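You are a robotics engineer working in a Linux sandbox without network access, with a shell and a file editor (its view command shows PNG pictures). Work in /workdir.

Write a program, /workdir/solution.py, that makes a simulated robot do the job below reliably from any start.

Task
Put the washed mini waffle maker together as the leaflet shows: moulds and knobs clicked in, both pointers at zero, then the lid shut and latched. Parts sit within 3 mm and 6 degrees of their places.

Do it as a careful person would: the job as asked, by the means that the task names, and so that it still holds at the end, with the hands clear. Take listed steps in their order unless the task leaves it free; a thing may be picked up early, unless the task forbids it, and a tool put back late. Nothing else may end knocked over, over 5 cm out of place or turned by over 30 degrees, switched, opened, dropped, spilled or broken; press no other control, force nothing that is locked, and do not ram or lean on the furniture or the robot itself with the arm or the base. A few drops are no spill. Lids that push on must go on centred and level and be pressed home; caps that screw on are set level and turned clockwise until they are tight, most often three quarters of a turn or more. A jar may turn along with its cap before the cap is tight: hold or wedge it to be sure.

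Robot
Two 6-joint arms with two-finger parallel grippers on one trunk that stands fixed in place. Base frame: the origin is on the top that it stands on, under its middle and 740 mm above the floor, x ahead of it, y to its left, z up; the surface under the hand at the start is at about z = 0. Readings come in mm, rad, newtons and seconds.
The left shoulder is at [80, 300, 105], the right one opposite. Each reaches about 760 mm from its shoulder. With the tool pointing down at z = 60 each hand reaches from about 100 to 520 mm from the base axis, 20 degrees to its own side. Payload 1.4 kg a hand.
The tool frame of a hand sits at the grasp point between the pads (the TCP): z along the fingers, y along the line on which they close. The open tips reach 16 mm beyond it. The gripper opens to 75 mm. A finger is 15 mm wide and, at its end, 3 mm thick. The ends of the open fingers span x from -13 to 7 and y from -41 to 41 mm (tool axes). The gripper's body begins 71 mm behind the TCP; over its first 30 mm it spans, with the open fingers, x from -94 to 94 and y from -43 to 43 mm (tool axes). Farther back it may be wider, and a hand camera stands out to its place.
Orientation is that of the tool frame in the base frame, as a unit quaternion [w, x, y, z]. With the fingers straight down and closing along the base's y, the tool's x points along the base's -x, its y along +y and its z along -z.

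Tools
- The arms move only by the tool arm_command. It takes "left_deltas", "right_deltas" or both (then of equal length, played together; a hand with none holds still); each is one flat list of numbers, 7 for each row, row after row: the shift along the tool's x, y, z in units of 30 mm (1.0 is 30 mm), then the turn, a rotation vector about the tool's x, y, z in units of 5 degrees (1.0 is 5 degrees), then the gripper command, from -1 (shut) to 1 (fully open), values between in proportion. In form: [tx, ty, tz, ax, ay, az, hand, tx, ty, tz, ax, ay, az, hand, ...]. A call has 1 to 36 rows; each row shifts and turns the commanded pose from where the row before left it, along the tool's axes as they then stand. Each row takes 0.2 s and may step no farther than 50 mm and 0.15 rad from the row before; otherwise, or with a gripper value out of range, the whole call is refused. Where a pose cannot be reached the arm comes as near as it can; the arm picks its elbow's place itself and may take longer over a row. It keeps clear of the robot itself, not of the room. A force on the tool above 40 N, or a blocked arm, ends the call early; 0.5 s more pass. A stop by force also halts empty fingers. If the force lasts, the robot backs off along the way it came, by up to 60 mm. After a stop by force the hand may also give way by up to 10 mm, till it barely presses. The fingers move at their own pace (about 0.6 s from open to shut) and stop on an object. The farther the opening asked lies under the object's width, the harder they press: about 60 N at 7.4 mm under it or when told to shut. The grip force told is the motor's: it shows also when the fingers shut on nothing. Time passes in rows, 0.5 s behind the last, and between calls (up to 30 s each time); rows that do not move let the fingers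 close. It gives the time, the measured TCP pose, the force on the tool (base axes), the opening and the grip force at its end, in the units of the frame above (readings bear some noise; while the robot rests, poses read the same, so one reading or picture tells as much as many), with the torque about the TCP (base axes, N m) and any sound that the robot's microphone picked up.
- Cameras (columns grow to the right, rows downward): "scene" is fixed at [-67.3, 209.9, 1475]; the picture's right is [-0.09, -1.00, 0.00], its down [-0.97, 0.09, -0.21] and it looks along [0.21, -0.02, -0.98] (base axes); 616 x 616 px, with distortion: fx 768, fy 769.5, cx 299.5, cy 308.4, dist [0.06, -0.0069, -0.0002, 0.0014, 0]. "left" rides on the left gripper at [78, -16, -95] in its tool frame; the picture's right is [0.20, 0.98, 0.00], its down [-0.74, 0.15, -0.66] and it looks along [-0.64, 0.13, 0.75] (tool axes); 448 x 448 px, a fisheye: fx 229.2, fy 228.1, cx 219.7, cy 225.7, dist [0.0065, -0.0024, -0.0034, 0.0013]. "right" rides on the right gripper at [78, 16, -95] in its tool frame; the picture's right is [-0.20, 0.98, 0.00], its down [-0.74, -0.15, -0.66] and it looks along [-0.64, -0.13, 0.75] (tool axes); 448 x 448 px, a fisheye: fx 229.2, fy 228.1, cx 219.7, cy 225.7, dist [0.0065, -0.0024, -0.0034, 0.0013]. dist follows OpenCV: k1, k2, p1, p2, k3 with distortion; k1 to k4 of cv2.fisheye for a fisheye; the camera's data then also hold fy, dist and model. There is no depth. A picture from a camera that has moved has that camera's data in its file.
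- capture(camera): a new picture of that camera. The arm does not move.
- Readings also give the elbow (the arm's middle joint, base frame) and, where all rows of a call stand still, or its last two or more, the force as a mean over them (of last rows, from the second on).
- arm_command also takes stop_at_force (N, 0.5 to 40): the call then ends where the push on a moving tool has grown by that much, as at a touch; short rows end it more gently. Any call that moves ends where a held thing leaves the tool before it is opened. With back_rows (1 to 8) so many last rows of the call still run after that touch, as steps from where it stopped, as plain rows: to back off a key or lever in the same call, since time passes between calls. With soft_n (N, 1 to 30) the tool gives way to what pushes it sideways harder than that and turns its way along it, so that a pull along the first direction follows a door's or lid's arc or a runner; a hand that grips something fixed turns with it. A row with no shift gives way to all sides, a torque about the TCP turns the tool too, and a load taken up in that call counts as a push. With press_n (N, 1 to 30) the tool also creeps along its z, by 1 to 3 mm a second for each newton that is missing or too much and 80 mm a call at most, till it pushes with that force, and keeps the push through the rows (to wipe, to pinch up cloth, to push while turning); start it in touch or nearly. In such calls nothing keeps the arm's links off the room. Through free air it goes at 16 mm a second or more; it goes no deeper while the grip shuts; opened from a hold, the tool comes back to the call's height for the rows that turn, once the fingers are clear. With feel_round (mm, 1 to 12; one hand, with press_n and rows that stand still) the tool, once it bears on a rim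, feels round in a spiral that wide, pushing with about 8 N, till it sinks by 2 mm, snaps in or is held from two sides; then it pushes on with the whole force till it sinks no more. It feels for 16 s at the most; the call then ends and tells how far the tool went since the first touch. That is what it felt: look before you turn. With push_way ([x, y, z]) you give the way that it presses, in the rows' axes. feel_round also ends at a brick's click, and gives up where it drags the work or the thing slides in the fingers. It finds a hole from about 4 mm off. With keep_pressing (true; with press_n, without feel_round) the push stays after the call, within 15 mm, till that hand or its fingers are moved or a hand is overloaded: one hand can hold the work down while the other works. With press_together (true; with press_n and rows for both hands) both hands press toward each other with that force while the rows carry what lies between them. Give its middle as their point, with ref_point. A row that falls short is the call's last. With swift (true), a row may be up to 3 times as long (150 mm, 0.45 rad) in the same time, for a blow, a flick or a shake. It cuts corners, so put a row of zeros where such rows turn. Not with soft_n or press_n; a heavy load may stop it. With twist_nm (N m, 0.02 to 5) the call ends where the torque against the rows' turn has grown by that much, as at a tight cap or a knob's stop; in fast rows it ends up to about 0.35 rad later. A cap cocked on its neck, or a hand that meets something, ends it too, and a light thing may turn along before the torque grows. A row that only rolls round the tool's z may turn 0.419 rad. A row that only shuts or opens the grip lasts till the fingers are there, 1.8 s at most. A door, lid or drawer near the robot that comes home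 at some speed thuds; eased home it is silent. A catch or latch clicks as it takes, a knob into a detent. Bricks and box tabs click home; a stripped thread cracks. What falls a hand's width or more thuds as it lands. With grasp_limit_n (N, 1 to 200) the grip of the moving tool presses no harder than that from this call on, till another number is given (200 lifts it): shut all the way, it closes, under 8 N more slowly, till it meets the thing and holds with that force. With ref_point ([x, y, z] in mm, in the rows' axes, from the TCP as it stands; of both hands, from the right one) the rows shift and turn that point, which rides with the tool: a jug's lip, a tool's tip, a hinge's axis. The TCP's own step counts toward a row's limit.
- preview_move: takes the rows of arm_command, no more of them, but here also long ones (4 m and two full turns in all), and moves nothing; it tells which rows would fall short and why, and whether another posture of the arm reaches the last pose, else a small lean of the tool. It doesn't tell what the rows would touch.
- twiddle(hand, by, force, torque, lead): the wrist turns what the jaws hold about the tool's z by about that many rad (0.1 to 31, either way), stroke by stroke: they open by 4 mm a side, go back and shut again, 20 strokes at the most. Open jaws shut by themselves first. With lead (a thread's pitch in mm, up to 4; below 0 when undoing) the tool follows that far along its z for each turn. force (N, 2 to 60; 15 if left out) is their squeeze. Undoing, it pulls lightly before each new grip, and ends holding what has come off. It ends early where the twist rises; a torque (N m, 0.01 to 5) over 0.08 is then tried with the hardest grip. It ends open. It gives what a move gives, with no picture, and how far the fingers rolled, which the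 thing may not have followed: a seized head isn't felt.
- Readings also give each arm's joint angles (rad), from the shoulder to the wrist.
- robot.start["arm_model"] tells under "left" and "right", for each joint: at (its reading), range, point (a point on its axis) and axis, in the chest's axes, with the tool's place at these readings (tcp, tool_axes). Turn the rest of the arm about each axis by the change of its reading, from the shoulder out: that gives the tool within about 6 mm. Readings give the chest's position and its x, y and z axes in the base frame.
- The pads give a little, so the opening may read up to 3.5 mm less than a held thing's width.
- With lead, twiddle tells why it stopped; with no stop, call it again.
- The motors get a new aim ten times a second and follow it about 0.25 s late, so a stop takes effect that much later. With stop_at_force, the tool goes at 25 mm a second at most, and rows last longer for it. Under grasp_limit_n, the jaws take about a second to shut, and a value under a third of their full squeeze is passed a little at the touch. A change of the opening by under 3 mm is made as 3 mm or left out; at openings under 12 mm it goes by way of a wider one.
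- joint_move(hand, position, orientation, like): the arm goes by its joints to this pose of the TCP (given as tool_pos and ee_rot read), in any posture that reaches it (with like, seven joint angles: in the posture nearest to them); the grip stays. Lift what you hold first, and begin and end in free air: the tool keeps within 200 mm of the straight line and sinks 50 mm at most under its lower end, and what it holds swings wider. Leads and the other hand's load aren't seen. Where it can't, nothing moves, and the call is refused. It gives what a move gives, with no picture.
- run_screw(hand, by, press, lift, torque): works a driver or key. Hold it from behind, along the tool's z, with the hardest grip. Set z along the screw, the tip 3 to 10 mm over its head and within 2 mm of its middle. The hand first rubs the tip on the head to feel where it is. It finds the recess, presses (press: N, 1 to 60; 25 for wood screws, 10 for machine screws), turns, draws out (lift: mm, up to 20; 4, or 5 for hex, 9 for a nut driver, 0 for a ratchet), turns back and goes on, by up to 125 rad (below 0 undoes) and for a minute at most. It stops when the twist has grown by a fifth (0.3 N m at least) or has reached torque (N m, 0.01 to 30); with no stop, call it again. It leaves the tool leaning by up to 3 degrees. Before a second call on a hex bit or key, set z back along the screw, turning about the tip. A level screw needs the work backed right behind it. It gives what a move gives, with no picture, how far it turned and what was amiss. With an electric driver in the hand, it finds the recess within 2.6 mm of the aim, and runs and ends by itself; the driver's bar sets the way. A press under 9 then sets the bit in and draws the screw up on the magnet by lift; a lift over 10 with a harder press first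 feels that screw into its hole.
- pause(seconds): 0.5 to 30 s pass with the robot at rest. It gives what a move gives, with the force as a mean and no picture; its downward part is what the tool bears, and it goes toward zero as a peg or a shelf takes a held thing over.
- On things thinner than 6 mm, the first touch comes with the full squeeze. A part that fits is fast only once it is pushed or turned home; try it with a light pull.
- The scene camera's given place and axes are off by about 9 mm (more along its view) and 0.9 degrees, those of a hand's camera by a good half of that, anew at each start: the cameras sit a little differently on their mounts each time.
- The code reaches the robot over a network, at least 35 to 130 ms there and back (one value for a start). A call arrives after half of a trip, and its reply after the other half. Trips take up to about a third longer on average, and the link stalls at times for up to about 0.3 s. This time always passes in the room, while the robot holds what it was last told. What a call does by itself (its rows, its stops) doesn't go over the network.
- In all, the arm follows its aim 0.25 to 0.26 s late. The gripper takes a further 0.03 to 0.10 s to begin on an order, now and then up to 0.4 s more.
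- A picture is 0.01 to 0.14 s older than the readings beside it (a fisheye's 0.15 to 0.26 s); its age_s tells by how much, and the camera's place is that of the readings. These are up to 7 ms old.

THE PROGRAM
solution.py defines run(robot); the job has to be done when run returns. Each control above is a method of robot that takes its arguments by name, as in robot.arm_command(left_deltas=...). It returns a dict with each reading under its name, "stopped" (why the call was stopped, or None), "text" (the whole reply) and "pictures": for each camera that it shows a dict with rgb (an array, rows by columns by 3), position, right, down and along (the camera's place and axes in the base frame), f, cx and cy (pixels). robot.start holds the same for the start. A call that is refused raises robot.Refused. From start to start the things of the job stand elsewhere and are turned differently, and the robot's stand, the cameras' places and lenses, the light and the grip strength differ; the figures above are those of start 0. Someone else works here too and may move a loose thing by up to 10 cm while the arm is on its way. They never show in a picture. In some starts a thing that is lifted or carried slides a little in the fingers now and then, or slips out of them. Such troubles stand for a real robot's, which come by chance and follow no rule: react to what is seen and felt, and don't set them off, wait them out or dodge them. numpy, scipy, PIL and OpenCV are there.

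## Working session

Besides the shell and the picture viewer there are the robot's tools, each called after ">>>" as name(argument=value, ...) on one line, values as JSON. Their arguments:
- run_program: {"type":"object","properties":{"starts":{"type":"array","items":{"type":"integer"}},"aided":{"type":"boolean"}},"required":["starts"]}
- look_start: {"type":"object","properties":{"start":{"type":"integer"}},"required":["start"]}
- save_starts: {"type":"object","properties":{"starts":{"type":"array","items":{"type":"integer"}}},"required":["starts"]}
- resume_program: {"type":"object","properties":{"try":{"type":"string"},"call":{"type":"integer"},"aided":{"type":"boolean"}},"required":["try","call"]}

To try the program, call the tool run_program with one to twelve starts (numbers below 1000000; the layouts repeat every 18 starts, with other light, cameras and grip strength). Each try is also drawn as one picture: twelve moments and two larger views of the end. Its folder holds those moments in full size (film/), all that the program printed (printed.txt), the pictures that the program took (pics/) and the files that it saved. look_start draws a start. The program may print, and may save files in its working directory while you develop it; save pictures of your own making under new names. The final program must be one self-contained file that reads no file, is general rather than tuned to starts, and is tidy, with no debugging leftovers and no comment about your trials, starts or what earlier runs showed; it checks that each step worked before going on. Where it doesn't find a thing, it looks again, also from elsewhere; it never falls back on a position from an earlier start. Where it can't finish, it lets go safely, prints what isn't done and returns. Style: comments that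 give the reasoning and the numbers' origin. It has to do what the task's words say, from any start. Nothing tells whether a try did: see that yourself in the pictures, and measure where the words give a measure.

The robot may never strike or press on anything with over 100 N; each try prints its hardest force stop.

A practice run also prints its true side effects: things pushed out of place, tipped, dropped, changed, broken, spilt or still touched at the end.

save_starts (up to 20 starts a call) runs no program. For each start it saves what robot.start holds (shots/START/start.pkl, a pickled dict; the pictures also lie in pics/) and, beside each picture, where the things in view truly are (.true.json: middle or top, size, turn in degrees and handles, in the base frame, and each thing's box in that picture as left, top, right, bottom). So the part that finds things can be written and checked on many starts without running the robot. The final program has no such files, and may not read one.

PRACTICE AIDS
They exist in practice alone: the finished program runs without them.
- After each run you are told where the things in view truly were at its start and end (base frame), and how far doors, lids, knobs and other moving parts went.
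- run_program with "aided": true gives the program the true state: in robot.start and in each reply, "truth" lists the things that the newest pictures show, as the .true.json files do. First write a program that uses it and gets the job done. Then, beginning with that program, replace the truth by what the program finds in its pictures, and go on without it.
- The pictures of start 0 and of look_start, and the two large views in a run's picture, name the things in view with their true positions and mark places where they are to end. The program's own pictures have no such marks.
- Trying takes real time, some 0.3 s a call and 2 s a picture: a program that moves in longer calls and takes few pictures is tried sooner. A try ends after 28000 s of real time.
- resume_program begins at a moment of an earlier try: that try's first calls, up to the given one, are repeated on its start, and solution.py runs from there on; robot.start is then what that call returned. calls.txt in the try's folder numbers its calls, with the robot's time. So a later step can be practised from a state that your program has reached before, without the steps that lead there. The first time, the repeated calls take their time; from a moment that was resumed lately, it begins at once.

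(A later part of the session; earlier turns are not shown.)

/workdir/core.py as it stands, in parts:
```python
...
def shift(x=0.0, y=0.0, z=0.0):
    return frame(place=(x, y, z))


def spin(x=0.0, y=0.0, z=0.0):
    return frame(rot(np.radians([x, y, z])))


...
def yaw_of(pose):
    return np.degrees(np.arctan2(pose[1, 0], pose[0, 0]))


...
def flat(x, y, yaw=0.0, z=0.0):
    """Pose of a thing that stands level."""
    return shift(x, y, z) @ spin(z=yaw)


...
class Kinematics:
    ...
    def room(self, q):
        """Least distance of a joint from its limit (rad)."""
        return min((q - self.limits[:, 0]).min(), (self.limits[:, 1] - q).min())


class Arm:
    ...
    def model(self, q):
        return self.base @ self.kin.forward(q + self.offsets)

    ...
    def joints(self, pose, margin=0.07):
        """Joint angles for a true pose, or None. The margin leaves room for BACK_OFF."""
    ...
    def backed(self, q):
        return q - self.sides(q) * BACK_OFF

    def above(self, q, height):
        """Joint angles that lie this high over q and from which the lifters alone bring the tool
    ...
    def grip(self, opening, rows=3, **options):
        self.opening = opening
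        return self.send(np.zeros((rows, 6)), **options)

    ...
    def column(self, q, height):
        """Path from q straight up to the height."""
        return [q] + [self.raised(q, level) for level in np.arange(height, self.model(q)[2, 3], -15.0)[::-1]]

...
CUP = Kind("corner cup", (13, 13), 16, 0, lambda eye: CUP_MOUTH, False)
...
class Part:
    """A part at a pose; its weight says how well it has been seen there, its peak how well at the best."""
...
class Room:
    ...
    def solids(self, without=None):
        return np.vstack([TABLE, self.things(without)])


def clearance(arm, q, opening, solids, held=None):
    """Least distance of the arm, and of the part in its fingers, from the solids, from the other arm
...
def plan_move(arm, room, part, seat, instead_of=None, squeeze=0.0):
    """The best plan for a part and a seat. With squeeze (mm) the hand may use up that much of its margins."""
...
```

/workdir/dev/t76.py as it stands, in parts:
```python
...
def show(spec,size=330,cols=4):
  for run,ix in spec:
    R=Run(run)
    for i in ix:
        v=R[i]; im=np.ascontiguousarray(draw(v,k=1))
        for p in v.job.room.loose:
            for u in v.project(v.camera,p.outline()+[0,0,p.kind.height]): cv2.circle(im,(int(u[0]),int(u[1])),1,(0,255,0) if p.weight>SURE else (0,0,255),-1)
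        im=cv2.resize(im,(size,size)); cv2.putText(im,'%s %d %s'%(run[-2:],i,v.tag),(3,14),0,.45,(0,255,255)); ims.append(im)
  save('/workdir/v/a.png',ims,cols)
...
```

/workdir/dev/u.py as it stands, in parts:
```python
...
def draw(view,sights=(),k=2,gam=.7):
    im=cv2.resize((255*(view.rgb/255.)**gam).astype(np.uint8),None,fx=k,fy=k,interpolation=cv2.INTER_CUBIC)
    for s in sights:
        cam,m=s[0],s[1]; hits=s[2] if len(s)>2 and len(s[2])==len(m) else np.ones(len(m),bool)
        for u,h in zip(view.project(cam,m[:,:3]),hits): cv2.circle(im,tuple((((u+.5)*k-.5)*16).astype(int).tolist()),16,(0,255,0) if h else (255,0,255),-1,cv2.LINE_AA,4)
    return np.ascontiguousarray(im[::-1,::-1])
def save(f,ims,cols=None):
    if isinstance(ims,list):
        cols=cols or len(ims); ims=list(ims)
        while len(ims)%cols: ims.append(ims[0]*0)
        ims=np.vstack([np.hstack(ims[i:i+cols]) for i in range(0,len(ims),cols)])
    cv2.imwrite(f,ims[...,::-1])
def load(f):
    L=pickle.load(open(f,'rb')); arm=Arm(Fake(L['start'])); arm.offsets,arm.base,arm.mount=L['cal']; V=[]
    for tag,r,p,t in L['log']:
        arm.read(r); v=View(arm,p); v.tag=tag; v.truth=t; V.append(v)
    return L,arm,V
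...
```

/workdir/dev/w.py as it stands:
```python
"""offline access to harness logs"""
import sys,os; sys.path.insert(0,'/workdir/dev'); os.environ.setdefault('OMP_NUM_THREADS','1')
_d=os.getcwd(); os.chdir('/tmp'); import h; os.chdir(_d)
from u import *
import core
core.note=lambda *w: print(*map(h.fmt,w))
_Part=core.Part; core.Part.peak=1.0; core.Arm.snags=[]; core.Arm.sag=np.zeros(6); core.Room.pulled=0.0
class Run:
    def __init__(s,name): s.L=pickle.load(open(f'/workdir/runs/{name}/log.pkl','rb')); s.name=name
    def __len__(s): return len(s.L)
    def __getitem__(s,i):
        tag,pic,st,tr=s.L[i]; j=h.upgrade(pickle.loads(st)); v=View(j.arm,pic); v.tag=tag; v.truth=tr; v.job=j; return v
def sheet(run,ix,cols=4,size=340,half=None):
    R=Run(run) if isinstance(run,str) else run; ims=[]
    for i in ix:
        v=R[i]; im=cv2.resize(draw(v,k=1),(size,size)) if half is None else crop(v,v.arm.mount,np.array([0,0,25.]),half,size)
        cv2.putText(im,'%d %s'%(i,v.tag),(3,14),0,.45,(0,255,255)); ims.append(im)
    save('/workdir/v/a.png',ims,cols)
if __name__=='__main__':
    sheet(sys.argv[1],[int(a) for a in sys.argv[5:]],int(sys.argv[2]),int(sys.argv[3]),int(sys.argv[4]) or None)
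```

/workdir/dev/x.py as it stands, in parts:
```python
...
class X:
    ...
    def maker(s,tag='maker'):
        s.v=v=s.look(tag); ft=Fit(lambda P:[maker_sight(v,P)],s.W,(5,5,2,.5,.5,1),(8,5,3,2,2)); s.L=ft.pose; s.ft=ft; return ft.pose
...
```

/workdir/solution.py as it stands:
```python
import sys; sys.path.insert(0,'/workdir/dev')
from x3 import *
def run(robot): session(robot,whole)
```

```bash
cd /workdir/dev; python - <<'E'
from w import *
import json,glob
for f in glob.glob('/workdir/shots/1/pics/*scene*.true.json')+glob.glob('/workdir/shots/1/*scene*.true.json'):
    T=json.load(open(f)); T=T['things'] if isinstance(T,dict) else T
    print([(t['name'],t.get('centre'),t.get('size')) for t in T if 'dish' in t['name'] or 'plate' in t['name']])
ims=[]
for r,ix in (('051_start154',(46,47,48,49)),('051_start151',(58,59,60,66)),('051_start153',(65,66,93,94))):
    R=Run(r)
    for i in ix:
        v=R[i]; im=cv2.resize(draw(v,k=1),(380,380)); cv2.putText(im,'%s %d %s'%(r[-3:],i,v.tag),(3,14),0,.45,(0,255,255)); ims.append(im)
save('/workdir/v/a.png',ims,4)
E
cd ..; sed -n 225,236p runs/051_start154/calls.txt | cut -c1-260; grep -n "^30[0-9] \|^31[0-2] " runs/051_start151/notes.txt | cut -c1-150; ls shots/1 shots/1/pics
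```

```text
[]
225 487.2 s arm_command
226 487.3 s capture
227 501.7 s arm_command
228 504.1 s arm_command
229 504.2 s capture
230 506.6 s arm_command
231 508.8 s arm_command
232 510.4 s arm_command
233 513.4 s arm_command
234 516.4 s arm_command
235 517.4 s arm_command
236 518.4 s arm_command
149:301 p58   hint drip trough 0.59 30 0.50
150:301 p58 drip trough [-84.   0.] from [251.1 228.9] cost 5.76 pitch 15.00
151:303 p59   refit 0.55 28 [-1.6  3.1  0.3  0.   0.1  0.8]
152:305 p59   came down [-0.1 -0.1  0.5] [1, 2]
153:306 p59   gripped 67.30 [0.  0.1 0.6 0.3 0.  0. ]
154:307 p59   STOP stopped in row 9 (left hand): the held thing left the tool; the commanded pose is now the measured one
155:307 p59   TEXT arm_command stopped in row 9 (left hand): the held thing left the tool; the commanded pose is now the measured one
156:307 p59 TROUBLE the arm was stopped: stopped in row 9 (left hand): the held thing left the tool; the commanded pose is now the measured one
157:309 p59 set down at [250.7  69.2]
158:310 p59 TROUBLE the drip trough has slipped from the fingers
shots/1:
pics
start.pkl

shots/1/pics:
000_left.json
000_left.png
000_left.true.json
000_right.json
000_right.png
000_right.true.json
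000_scene.json
000_scene.png
000_scene.true.json
```

View /workdir/v/a.png

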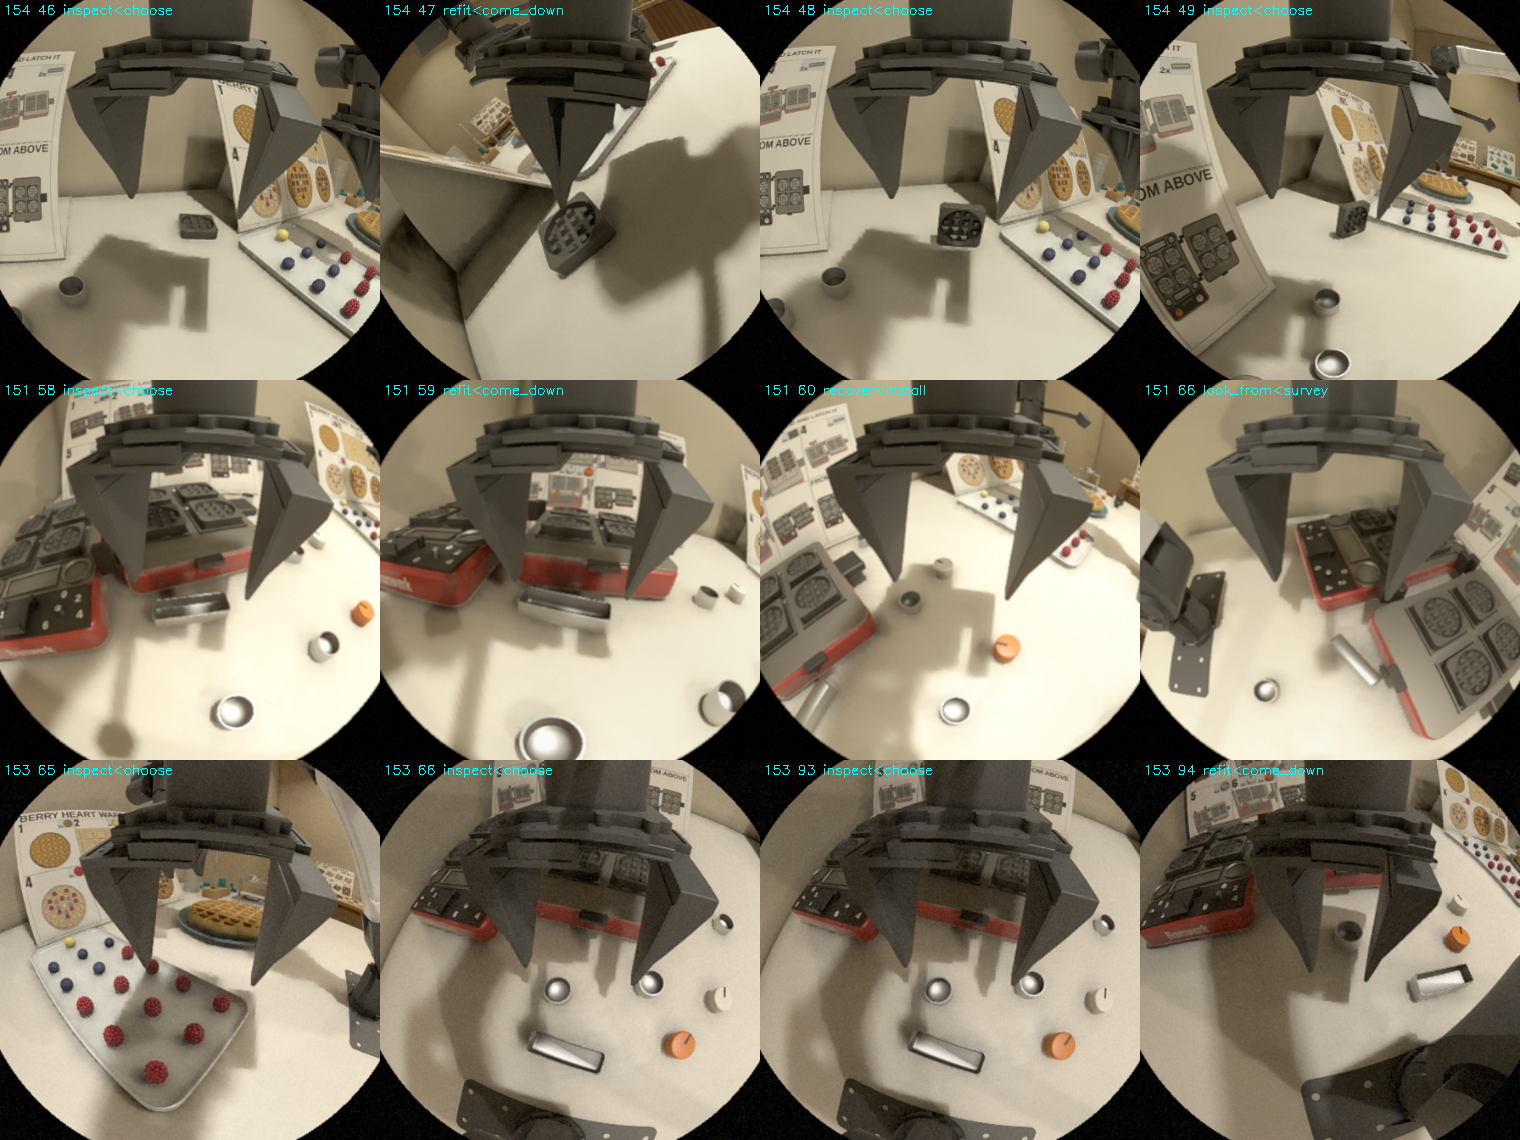

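```bash
cd /workdir/dev; python - <<'E'
from w import *
import json,glob
for n in range(18):
    L=[]
    for f in glob.glob('/workdir/shots/%d/pics/*.true.json'%n):
        T=json.load(open(f)); T=T['things'] if isinstance(T,dict) else T; L+=T
    d=[t for t in L if 'dish' in t['name']]
    print(n,d and (d[0]['centre'],d[0]['size']),[(k,min(t['centre'][1] for t in L if k in t['name'])) for k in ('mould','trough','cup','knob') if any(k in t['name'] for t in L)])
R=Run('051_start133'); v=R[105]; j=v.job; arm,room=j.arm,j.room
seat=shift(84,57.8,37); here=seat@flat(-2.8,-1.6)
print(room.maker[:2,3],yaw_of(room.maker),room.wall,room.gap)
for sq in (0,2,4):
    p=plan_move(arm,room,Part(CUP,room.maker@here),seat,squeeze=sq); print(sq,p.cost,p.turn,p.grip is not None and np.degrees(np.arccos(-p.grip[2,2])))
    if p.grip is not None:
        q=arm.joints(room.maker@here@spin(z=p.turn)@p.grip); print(q)
        for hh in (0,15,25,35,50,60):
            a=arm.above(q,hh); print(hh,arm.model(a)[:3,3],[round(clearance(arm,x,36,s[None]),1) for x in (a,arm.backed(a)) for s in room.fixed[3:5]],[round(clearance(arm,x,36,room.solids()),1) for x in arm.column(arm.backed(a),105)])
        break
E
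grep -v "  held\|  TRUE\|  maker" ../runs/051_start133/notes.txt | grep -A22 "corner cup \[84.  57.8\]" | cut -c1-140 | head -40
```

```text
0 [] [('mould', 4.0), ('trough', 271.0), ('cup', 183.0), ('knob', 207.0)]
1 [] [('mould', -110.0), ('trough', 179.0), ('cup', 59.0), ('knob', 90.0)]
2 [] [('mould', -99.0), ('trough', 162.0), ('cup', 65.0), ('knob', 94.0)]
3 [] [('mould', 1.0), ('trough', 243.0), ('cup', 204.0), ('knob', 168.0)]
4 [] [('mould', -102.0), ('trough', 134.0), ('cup', 35.0), ('knob', 1.0)]
5 [] [('mould', -102.0), ('trough', 146.0), ('cup', 63.0), ('knob', 160.0)]
6 [] [('mould', 8.0), ('trough', 312.0), ('cup', 194.0), ('knob', 187.0)]
7 [] [('mould', -96.0), ('trough', 131.0), ('cup', 80.0), ('knob', 36.0)]
8 [] [('mould', -10.0), ('trough', 248.0), ('cup', 127.0), ('knob', 122.0)]
9 [] [('mould', 5.0), ('trough', 309.0), ('cup', 144.0), ('knob', 206.0)]
10 [] [('mould', -114.0), ('trough', 220.0), ('cup', 61.0), ('knob', 154.0)]
11 [] [('mould', 4.0), ('trough', 221.0), ('cup', 165.0), ('knob', 184.0)]
12 [] [('mould', -1.0), ('trough', 322.0), ('cup', 193.0), ('knob', 156.0)]
13 [] [('mould', -96.0), ('trough', 183.0), ('cup', 91.0), ('knob', 62.0)]
14 [] [('mould', 0.0), ('trough', 252.0), ('cup', 141.0), ('knob', 178.0)]
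15 [] [('mould', 3.0), ('trough', 247.0), ('cup', 122.0), ('knob', 146.0)]
16 [] [('mould', -101.0), ('trough', 199.0), ('cup', 60.0), ('knob', 176.0)]
17 [] [('mould', -112.0), ('trough', 133.0), ('cup', 93.0), ('knob', 55.0)]
[362.15 408.74] 9.385082165067995 531.7287293446275 [522.3  -56.77]
0 inf 0.0 False
2 39.67114953882492 315 4.999999999999992
[-0.32  0.76  1.05  1.33  1.62 -0.93]
0 [435.85 475.46  59.2 ] [np.float64(-0.2), np.float64(25.1), np.float64(-7.6), np.float64(33.9)] [np.float64(-7.6), np.float64(-7.6), np.float64(-7.6), np.float64(-7.6)]
15 [435.59 475.43  74.19] [np.float64(0.9), np.float64(35.2), np.float64(-6.4), np.float64(44.3)] [np.float64(-6.4), np.float64(-6.4), np.float64(-6.4)]
25 [435.34 475.38  84.17] [np.float64(1.7), np.float64(41.9), np.float64(-5.5), np.float64(51.4)] [np.float64(-5.5), np.float64(-5.5)]
35 [435.03 475.31  94.15] [np.float64(2.5), np.float64(48.8), np.float64(-4.6), np.float64(58.6)] [np.float64(-4.6), np.float64(-4.6)]
50 [434.46 475.17 109.12] [np.float64(3.7), np.float64(59.3), np.float64(-3.3), np.float64(69.6)] [np.float64(-3.3)]
60 [434.   475.06 119.09] [np.float64(4.6), np.float64(66.4), np.float64(-2.4), np.float64(77.1)] [np.float64(-2.4)]
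495 p99 corner cup [84.  57.8] from [158.1 214.3] cost 30.31 pitch 0.00
499 p100   refit 0.96 23 [ 4.3 -0.3 -0.9  0.   0.   0. ]
502 p100   came down [-0.2  0.1 -0.5] [2, 3]
503 p100   gripped 24.60 [-0.2 -0.1 -0.5  0.4 -0.   0.1]
511 p102   down [-1.1 -1.  -0.1  0.1 -0.   0.2]
516 p103   lie 1.00 0.46 0.65 [-1.9 -1.1  2. ]
517 p103   tight way -15.31 -15.31 8.71
519 p104   lie 1.00 0.35 0.64 [-2.8 -1.6  2. ]
519 p104   tight way -18.06 11.36 -18.06
519 p104 TROUBLE the hand has no free way to (434, 478, 94)
523 p105   lie 1.00 0.30 0.55 [-2.8 -1.6  2. ]
523 p105   tight way -17.70 22.53 -17.70
523 p105 TROUBLE the hand has no free way to (434, 478, 94)
527 p106   lie 1.00 0.28 0.56 [-2.8 -1.6  2. ]
527 p106   tight way -17.98 22.47 -17.98
527 p106 TROUBLE the hand has no free way to (434, 478, 94)
531 p107   lie 1.00 0.30 0.55 [-2.8 -1.6  2. ]
531 p107   tight way -18.07 21.75 -18.07
531 p107 TROUBLE the hand has no free way to (434, 478, 94)
535 p108   lie 1.00 0.32 0.50 [-2.8 -1.6  2. ]
535 p108   tight way -18.07 22.23 -18.07
535 p108 TROUBLE the hand has no free way to (434, 478, 94)
539 p109   lie 1.00 0.33 0.49 [-2.8 -1.6  2. ]
```

```bash
cd /workdir; sed -n 125,183p src/30_vision.py; sed -n 120,253p src/85_lid.py
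```

```text
        peak = (signal >= np.roll(signal, 1, 1)) & (signal > np.roll(signal, -1, 1)) & (np.abs(steps) <= reach)
        merit = np.where(peak, contrast * np.exp(-0.5 * (steps / reach) ** 2), 0)
        row, best = np.arange(len(marks)), merit.argmax(1).clip(1, len(steps) - 2)
        before, top, after = (signal[row, best + i] for i in (-1, 0, 1))
        offset = steps[best] + fine * np.clip((before - after) / np.minimum(2 * (before + after) - 4 * top, -1e-9), -1, 1)
        return pixels[:, 2] + across * offset[:, None], across, np.where(merit[row, best] > 0, contrast[row, best], 0)


class Fit:
    """A thing's pose after fitting its marks to one or more views.

    sights(pose) lists (view, camera, marks in the thing's own frame). The pose may leave the prior
    by about spread (mm and degrees, in the thing's axes). The search narrows by reaches.
    """

    def __init__(self, sights, prior, spread, reaches, start=None, faint=0.04):
        stiffness = 1 / np.r_[spread[:3], np.radians(spread[3:])] ** 2
        nudges = [from_six(six) for six in np.diag([0.1, 0.1, 0.1, 0.001, 0.001, 0.001])]
        self.pose = prior if start is None else start
        self.share, self.count = 0.0, 0     # of the marks that end on an edge
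        for reach in reaches:
            rows, used = [], sights(self.pose)
            for view, camera, marks in used:
                if len(marks):
                    local = inv(self.pose) @ camera
                    found, across, contrast = view.find_edges(local, marks, reach)
                    misses = [((view.project(inv(nudge) @ local, marks[:, :3]) - found) * across).sum(1)
                              for nudge in [np.eye(4)] + nudges]
                    rows.append(np.column_stack([contrast] + misses))
            if not rows:
                return
            rows = np.vstack(rows)
            trust, miss = np.minimum(rows[:, 0] / faint, 1), rows[:, 1]
            slopes = (rows[:, 2:] - miss[:, None]) / [0.1, 0.1, 0.1, 0.001, 0.001, 0.001]
            off, step = to_six(inv(prior) @ self.pose), np.zeros(6)
            for scale in reach * np.array([0.6, 0.4, 0.3, 0.2, 0.2, 0.2]):
                # Cauchy weights: marks that found the wrong edge soon count for nothing.
                weight = trust ** 2 / (1 + ((miss + slopes @ step) / scale) ** 2) / (2 * scale) ** 2
                normal = slopes.T @ (slopes * weight[:, None]) + np.diag(stiffness)
                step = -np.linalg.solve(normal, slopes.T @ (weight * miss) + stiffness * off)
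            self.pose = self.pose @ from_six(step)
        self.marks = np.vstack([marks for _, _, marks in used])
        hits = (np.abs(miss + slopes @ step) < 0.7) & (trust > 0.5)
        self.share, self.count = hits.mean(), int(hits.sum())


def calibrate_mount(arm, views):
    """Where the camera sits on the hand, from the outline of the dark fingers at several openings."""
    # The fitted thing is the hand, in a frame at the nominal camera, where the mount's errors arise.
    sights = [(view, np.eye(4), moved(inv(arm.mount) @ arm.mirror, np.vstack(
        [moved(shift(y=side * view.width / 2), edge(a, b, out, BRIGHTER, 6.0))
         for side, a, b, out, least in FINGER_EDGES if view.width >= least]))) for view in views]
    fit = Fit(lambda pose: sights, np.eye(4), (6, 6, 6, 0.5, 0.5, 0.5), (25, 15, 8, 4, 3, 2), faint=0.15)
    if fit.share < 0.5:
        raise Trouble("the camera does not make out the fingers")
    arm.mount = arm.mount @ inv(fit.pose)
    for view in views:
        view.mask = None

                if not (tries_left and self.catch_lid(path[at])):
                    self.tip_lid(path[upright])
                    raise
        room.lid = 180.0
        if way[-1, 0] > 174:
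            arm.press(5, rows=8)
            arm.grip(60)
        else:
            self.let_go(60)
        arm.rise(35)

    def catch_lid(self, q):
        """Take the handle again where it got away; returns whether it was still there."""
        arm = self.arm
        if arm.width < 30:
            arm.grip(75)
            list(arm.follow([q], 3))
            arm.grip(0, 6, grasp_limit_n=GENTLE)
        note("  caught", arm.width)
        return arm.width > 30

    def tip_lid(self, arc):
        """A lid that may be standing would block the arm. The open fingers pass back along this arc
        of the handle, and the shut ones forward again, which tips it shut."""
        arm = self.arm
        arm.grip(75)
        arm.move(list(arc[np.abs(arc - arm.q).max(1).argmin()::-1]))
        arm.grip(0)
        arm.move(list(np.linspace(arc[:-1], arc[1:], 2, endpoint=False, axis=1).reshape(-1, 6)))

    def look_at_front(self):
        """Find the maker by its knobs, and see whether the lid hides the base's seats."""
        room = self.room
        for place, heading in (((-140, 10, 130), 80), ((-150, -20, 150), 45), ((-180, -30, 170), 20)):
            view = self.look_from(carry(room.maker, place), yaw_of(room.maker) + heading, 10)
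            if view and self.sight_knobs(view) is not None:
                room.lid = 180.0 if self.sight_maker(view) is None else 0.0
                return
        raise Trouble("the maker's knobs are not to be seen")

    def lift_flap(self):
        """Raise the latch's flap by its sides, till the fingers would meet the lid."""
        arm, room = self.arm, self.room
        # Near its own foot the arm has no room for the camera behind the fingers, unless it turns aside.
        choice = first_clear(arm, room, flap_grasp, (0, 55), itertools.product((0, -8, -16, -24, -30), (25, 32, 18)), 42)
        note("flap", choice)
        self.straddle(flap_grasp(self.flap, *choice), 42)
        self.pinch(30, 30)
        angles = np.arange(56, self.flap, -8)[::-1]
        for _ in arm.follow([self.reach(room.maker @ flap_grasp(angle, *choice)) for angle in angles], 4, 55):
            x, z = carry(inv(room.maker @ LATCH) @ arm.pose, (2, 0, 10))[::2]
            note("  flap", _, "a", np.degrees(np.arctan2(z, -x)) - 4.6, "r", np.hypot(x, z) - 25.1, arm.force, arm.width)
            if arm.width < 24:
                raise Trouble("the latch's flap slipped from the fingers")
            self.flap = max(np.degrees(np.arctan2(z, -x)) - 5, 0)
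        self.let_go(44)
        arm.rise(30)

    def push_flap(self):
        """Push the flap upright with the side of the shut fingers. Its catch resists over the last
        8 degrees, so the fingers aim beyond upright and the push grows till it clicks."""
        arm, room = self.arm, self.room
        choice = first_clear(arm, room, flap_push, (40, 90), itertools.product((90, -90, -70, 70, -50, 50), (14, 22)), 0)
        first = shift(-7) @ flap_push(40, *choice)
        self.go(arm.above(self.reach(room.maker @ first), 35), 3, 0)
        q = self.reach(self.locate(arm.look()) @ first)
        arm.settle(arm.above(q, 25), 1.5)
        arm.descend(q)
        clicks = arm.clicks
        list(arm.follow([self.reach(room.maker @ flap_push(angle, *choice)) for angle in range(40, 90, 8)], 3, 45))
        # Each joint's command now gains by what that joint lacks, some 1.5 N a call, so the soft wrist keeps its lean.
        beyond = self.reach(room.maker @ shift(10) @ flap_push(90, *choice))
        for _ in range(30):
            home = arm.clicks > clicks          # one more push takes it right home
            arm.move(list(np.linspace(arm.q_aim, arm.q_aim + 0.7 * (beyond - arm.q), 4)[1:]))
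            note("  lean", carry(inv(room.maker) @ arm.pose @ inv(flap_push(90, *choice)), (-118, 0, 77)), np.degrees(np.arcsin((inv(room.maker) @ arm.pose)[0, 2])), arm.force)
            if home or np.linalg.norm(arm.force) > 34 or gap(arm.pose, arm.model(beyond)) < 1.5:    # the robot stops at 40 N
                break
        resisted = np.linalg.norm(arm.force) > 10
        self.let_go(0)
        self.latched = arm.clicks > clicks
        self.flap = 80.0 if self.latched or resisted else 0.0       # else it wasn't in the way
        arm.slide(room.maker[:3, 0] * -20, 3)
        arm.rise(30)
        if not self.latched:
            raise Trouble("the latch did not click")

    def close(self):
        """Shut the lid and latch it; each round begins with what the last look has shown."""
        room, troubled = self.room, False
        for _ in range(7):
            try:
                if troubled:
                    self.recover()
                    self.look_at_front()
                troubled = False
                if not room.lid:
                    if plan_lid(self.arm, room)[-1, 0] < 178:
                        self.make_room()
                    self.swing_lid()
                    self.look_at_front()
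                elif self.flap < 35:
                    self.lift_flap()
                else:
                    self.push_flap()
                    return
            except Trouble as trouble:
                print("Trying again:", trouble)
                note("TROUBLE", trouble)
                troubled = True
        raise Trouble("the lid could not be shut and latched")

    # ---- the end

    def withdraw(self):
        """Let go of anything held, and take the hand away from the maker."""
        self.recover()
        self.go(self.reach(tool_down((*(self.arm.foot + [250, -130]), 150), -25, 15)), opening=75)

    def undone(self):
        missing = [kind.name for kind, _ in self.empty_seats()]
        return (["%s (%d) not seated" % (name, missing.count(name)) for name in dict.fromkeys(missing)] +
                ["lid not shut"] * (not self.room.lid) + ["lid not latched"] * (not self.latched))


def run(robot):
    job = Job(robot)
    for steps in ((job.explore, job.assemble, job.close), (job.withdraw,)):
        try:
            for step in steps:
                step()
        except Trouble as trouble:
            print("Stopped:", trouble)
    print("Not done: " + ", ".join(job.undone()) if job.undone() else "Done: all parts seated, lid shut and latched.")
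```

```bash
cd /workdir; ls; wc -l src/*; cat dev/h.py; cat dev/ed.py; cat dev/build.py
```

```text
__pycache__
core.py
dev
fallback_044.py
final.py
pics
runs
shots
solution.py
src
src_bak_038
src_bak_041
src_bak_042
src_bak_045
src_bak_049
start0
v
   125 src/10_geometry.py
   355 src/20_arm.py
   183 src/30_vision.py
   158 src/40_maker.py
   298 src/50_parts.py
   116 src/60_room.py
   280 src/70_plan.py
   644 src/80_job.py
   253 src/85_lid.py
  2412 total
"""dev harness: records pictures, notes and resumable states"""
import sys,pickle,time,traceback,inspect; sys.path.insert(0,'/workdir')
import core
from core import *
np.set_printoptions(precision=1,suppress=True,linewidth=200)
Part.peak=1.0; Arm.snags=[]; Arm.sag=np.zeros(6); Room.pulled=0.0; Job.releases=0; Room.heeded=SURE; Arm.side='left'; Arm.sign=1; Arm.mirror=np.eye(4); Arm.neighbour=solid(shift(y=-300),(0,500),(-60,60),(90,450))
def getkind(n): return {k.name:k for k in (MOULD,TROUGH,CUP,HEAT,TIMER)}[n]
Kind.__reduce__=lambda s:(getkind,(s.name,))
SEEN=set()
class Count:
    def __init__(s,r,n=0): s.r=r; s.n=n; s.start=r.start; s.Refused=r.Refused; s.truth=None
    def __getattr__(s,k):
        f=getattr(s.r,k)
        def g(**a):
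            s.n+=1; out=f(**a)
            if out.get('truth'): s.truth=out['truth']
            if k=='capture': s.pic=out['pictures'][a['camera']]
            if out.get('stopped'): note('  STOP',out['stopped'][:120])
            h=[l for l in out['text'].split('\n') if 'heard' in l and 'snap' not in l]
            if h: note('  SOUND',h)
            odd=[l for l in out['text'].split('\n') if l and ':' not in l[:26] and l[:20] not in SEEN]
            for l in odd: SEEN.add(l[:20]); note('  TEXT',k,l[:200])
            return out
        return g
LOG=[]; NOTES=open('notes.txt','w'); J=None
def fmt(w): return '%.2f'%w if isinstance(w,(float,np.floating)) else ('('+' '.join(map(fmt,w))+')' if isinstance(w,tuple) else str(w))
def note(*w): print(J.arm.robot.n if J else 0,'p%d'%(len(LOG)-1),*map(fmt,w),file=NOTES,flush=True)
core.note=note
_read=Arm.read
def read(s,r): s.reply=r; return _read(s,r)
Arm.read=read
def state(j):
    r=j.arm.robot
    for a in (j.arm,j.parked): a.robot=None; a.reply={k:v for k,v in a.reply.items() if k!='pictures'}
    try: return pickle.dumps(j)
    finally: j.arm.robot=j.parked.robot=r
def upgrade(j):
    if not hasattr(j,'parked'):
        class R: start=pickle.load(open('/workdir/shots/17/start.pkl','rb'))
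        j.parked=Arm(R,'right'); j.parked.robot=None; del j.room.fixed[1]
    return j
_look=Arm.look
def look(s):
    v=_look(s); LOG.append((inspect.stack()[1].function+'<'+inspect.stack()[2].function,s.robot.pic,state(J),s.robot.truth)); return v
Arm.look=look
def mark(j,tag):
    open('s%d.pkl'%j.arm.robot.n,'wb').write(state(j)); note('STATE',tag,'t',j.arm.reply.get('t'))
def start(robot,resume=None):
    global J
    if resume:
        J=upgrade(pickle.load(open('/workdir/runs/%s/s%d.pkl'%resume,'rb'))); J.arm.robot=J.parked.robot=Count(robot,resume[1])
    else: J=Job(Count(robot))
    return J
def session(robot,body,resume=None):
    j=start(robot,resume); t0=time.time()
    try: body(j)
    except Exception: print(traceback.format_exc()[-700:])
    pickle.dump(LOG,open('log.pkl','wb')); print('real %.0f cpu %.0f pics %d'%(time.time()-t0,time.process_time(),len(LOG)))
_inst=Job.install
def inst(j,k,*s): _inst(j,k,*s); mark(j,k.name)
Job.install=inst
def whole(j):
    try:
        if j.room.maker is None: j.explore(); mark(j,'x')
        if not j.room.lid: j.assemble(); mark(j,'all')
        j.close(); mark(j,'closed')
        T=tool_down((0,0,0),82,50); c=carry(T,j.arm.mount[:3,3]); T=shift(*(np.array([-122,-85,125])-c))@T
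        q=j.arm.joints(j.room.maker@T)
        if q is not None and clearance(j.arm,q,75,j.room.solids())>0: j.arm.opening=75; j.go(q); j.arm.look()
    except Trouble as t: print('Stopped:',t)
    j.withdraw(); print('undone',j.undone())
def sub(f,*pairs):
    p='/workdir/src/'+f+('' if f.endswith('.py') else '.py'); s=open(p).read()
    for a,b in zip(pairs[::2],pairs[1::2]):
        assert s.count(a)==1,(s.count(a),a); s=s.replace(a,b)
    open(p,'w').write(s)
def between(f,a,b,new):
    p='/workdir/src/'+f+('' if f.endswith('.py') else '.py'); s=open(p).read(); i=s.index(a); k=s.index(b,i) if b else len(s); open(p,'w').write(s[:i]+new+s[k:])
import glob,sys,re
s=''.join(open(f).read() for f in sorted(glob.glob('/workdir/src/*.py'))).rstrip()+'\n'
open('/workdir/core.py','w').write(s+'\n\ndef note(*words):\n    pass\n')
t=''.join(l for l in s.splitlines(True) if not l.lstrip().startswith('note('))
t=re.sub(r'\n{4,}','\n\n\n',t)
open('/workdir/final.py','w').write(t)
if len(sys.argv)>1: open('/workdir/solution.py','w').write(t)
```

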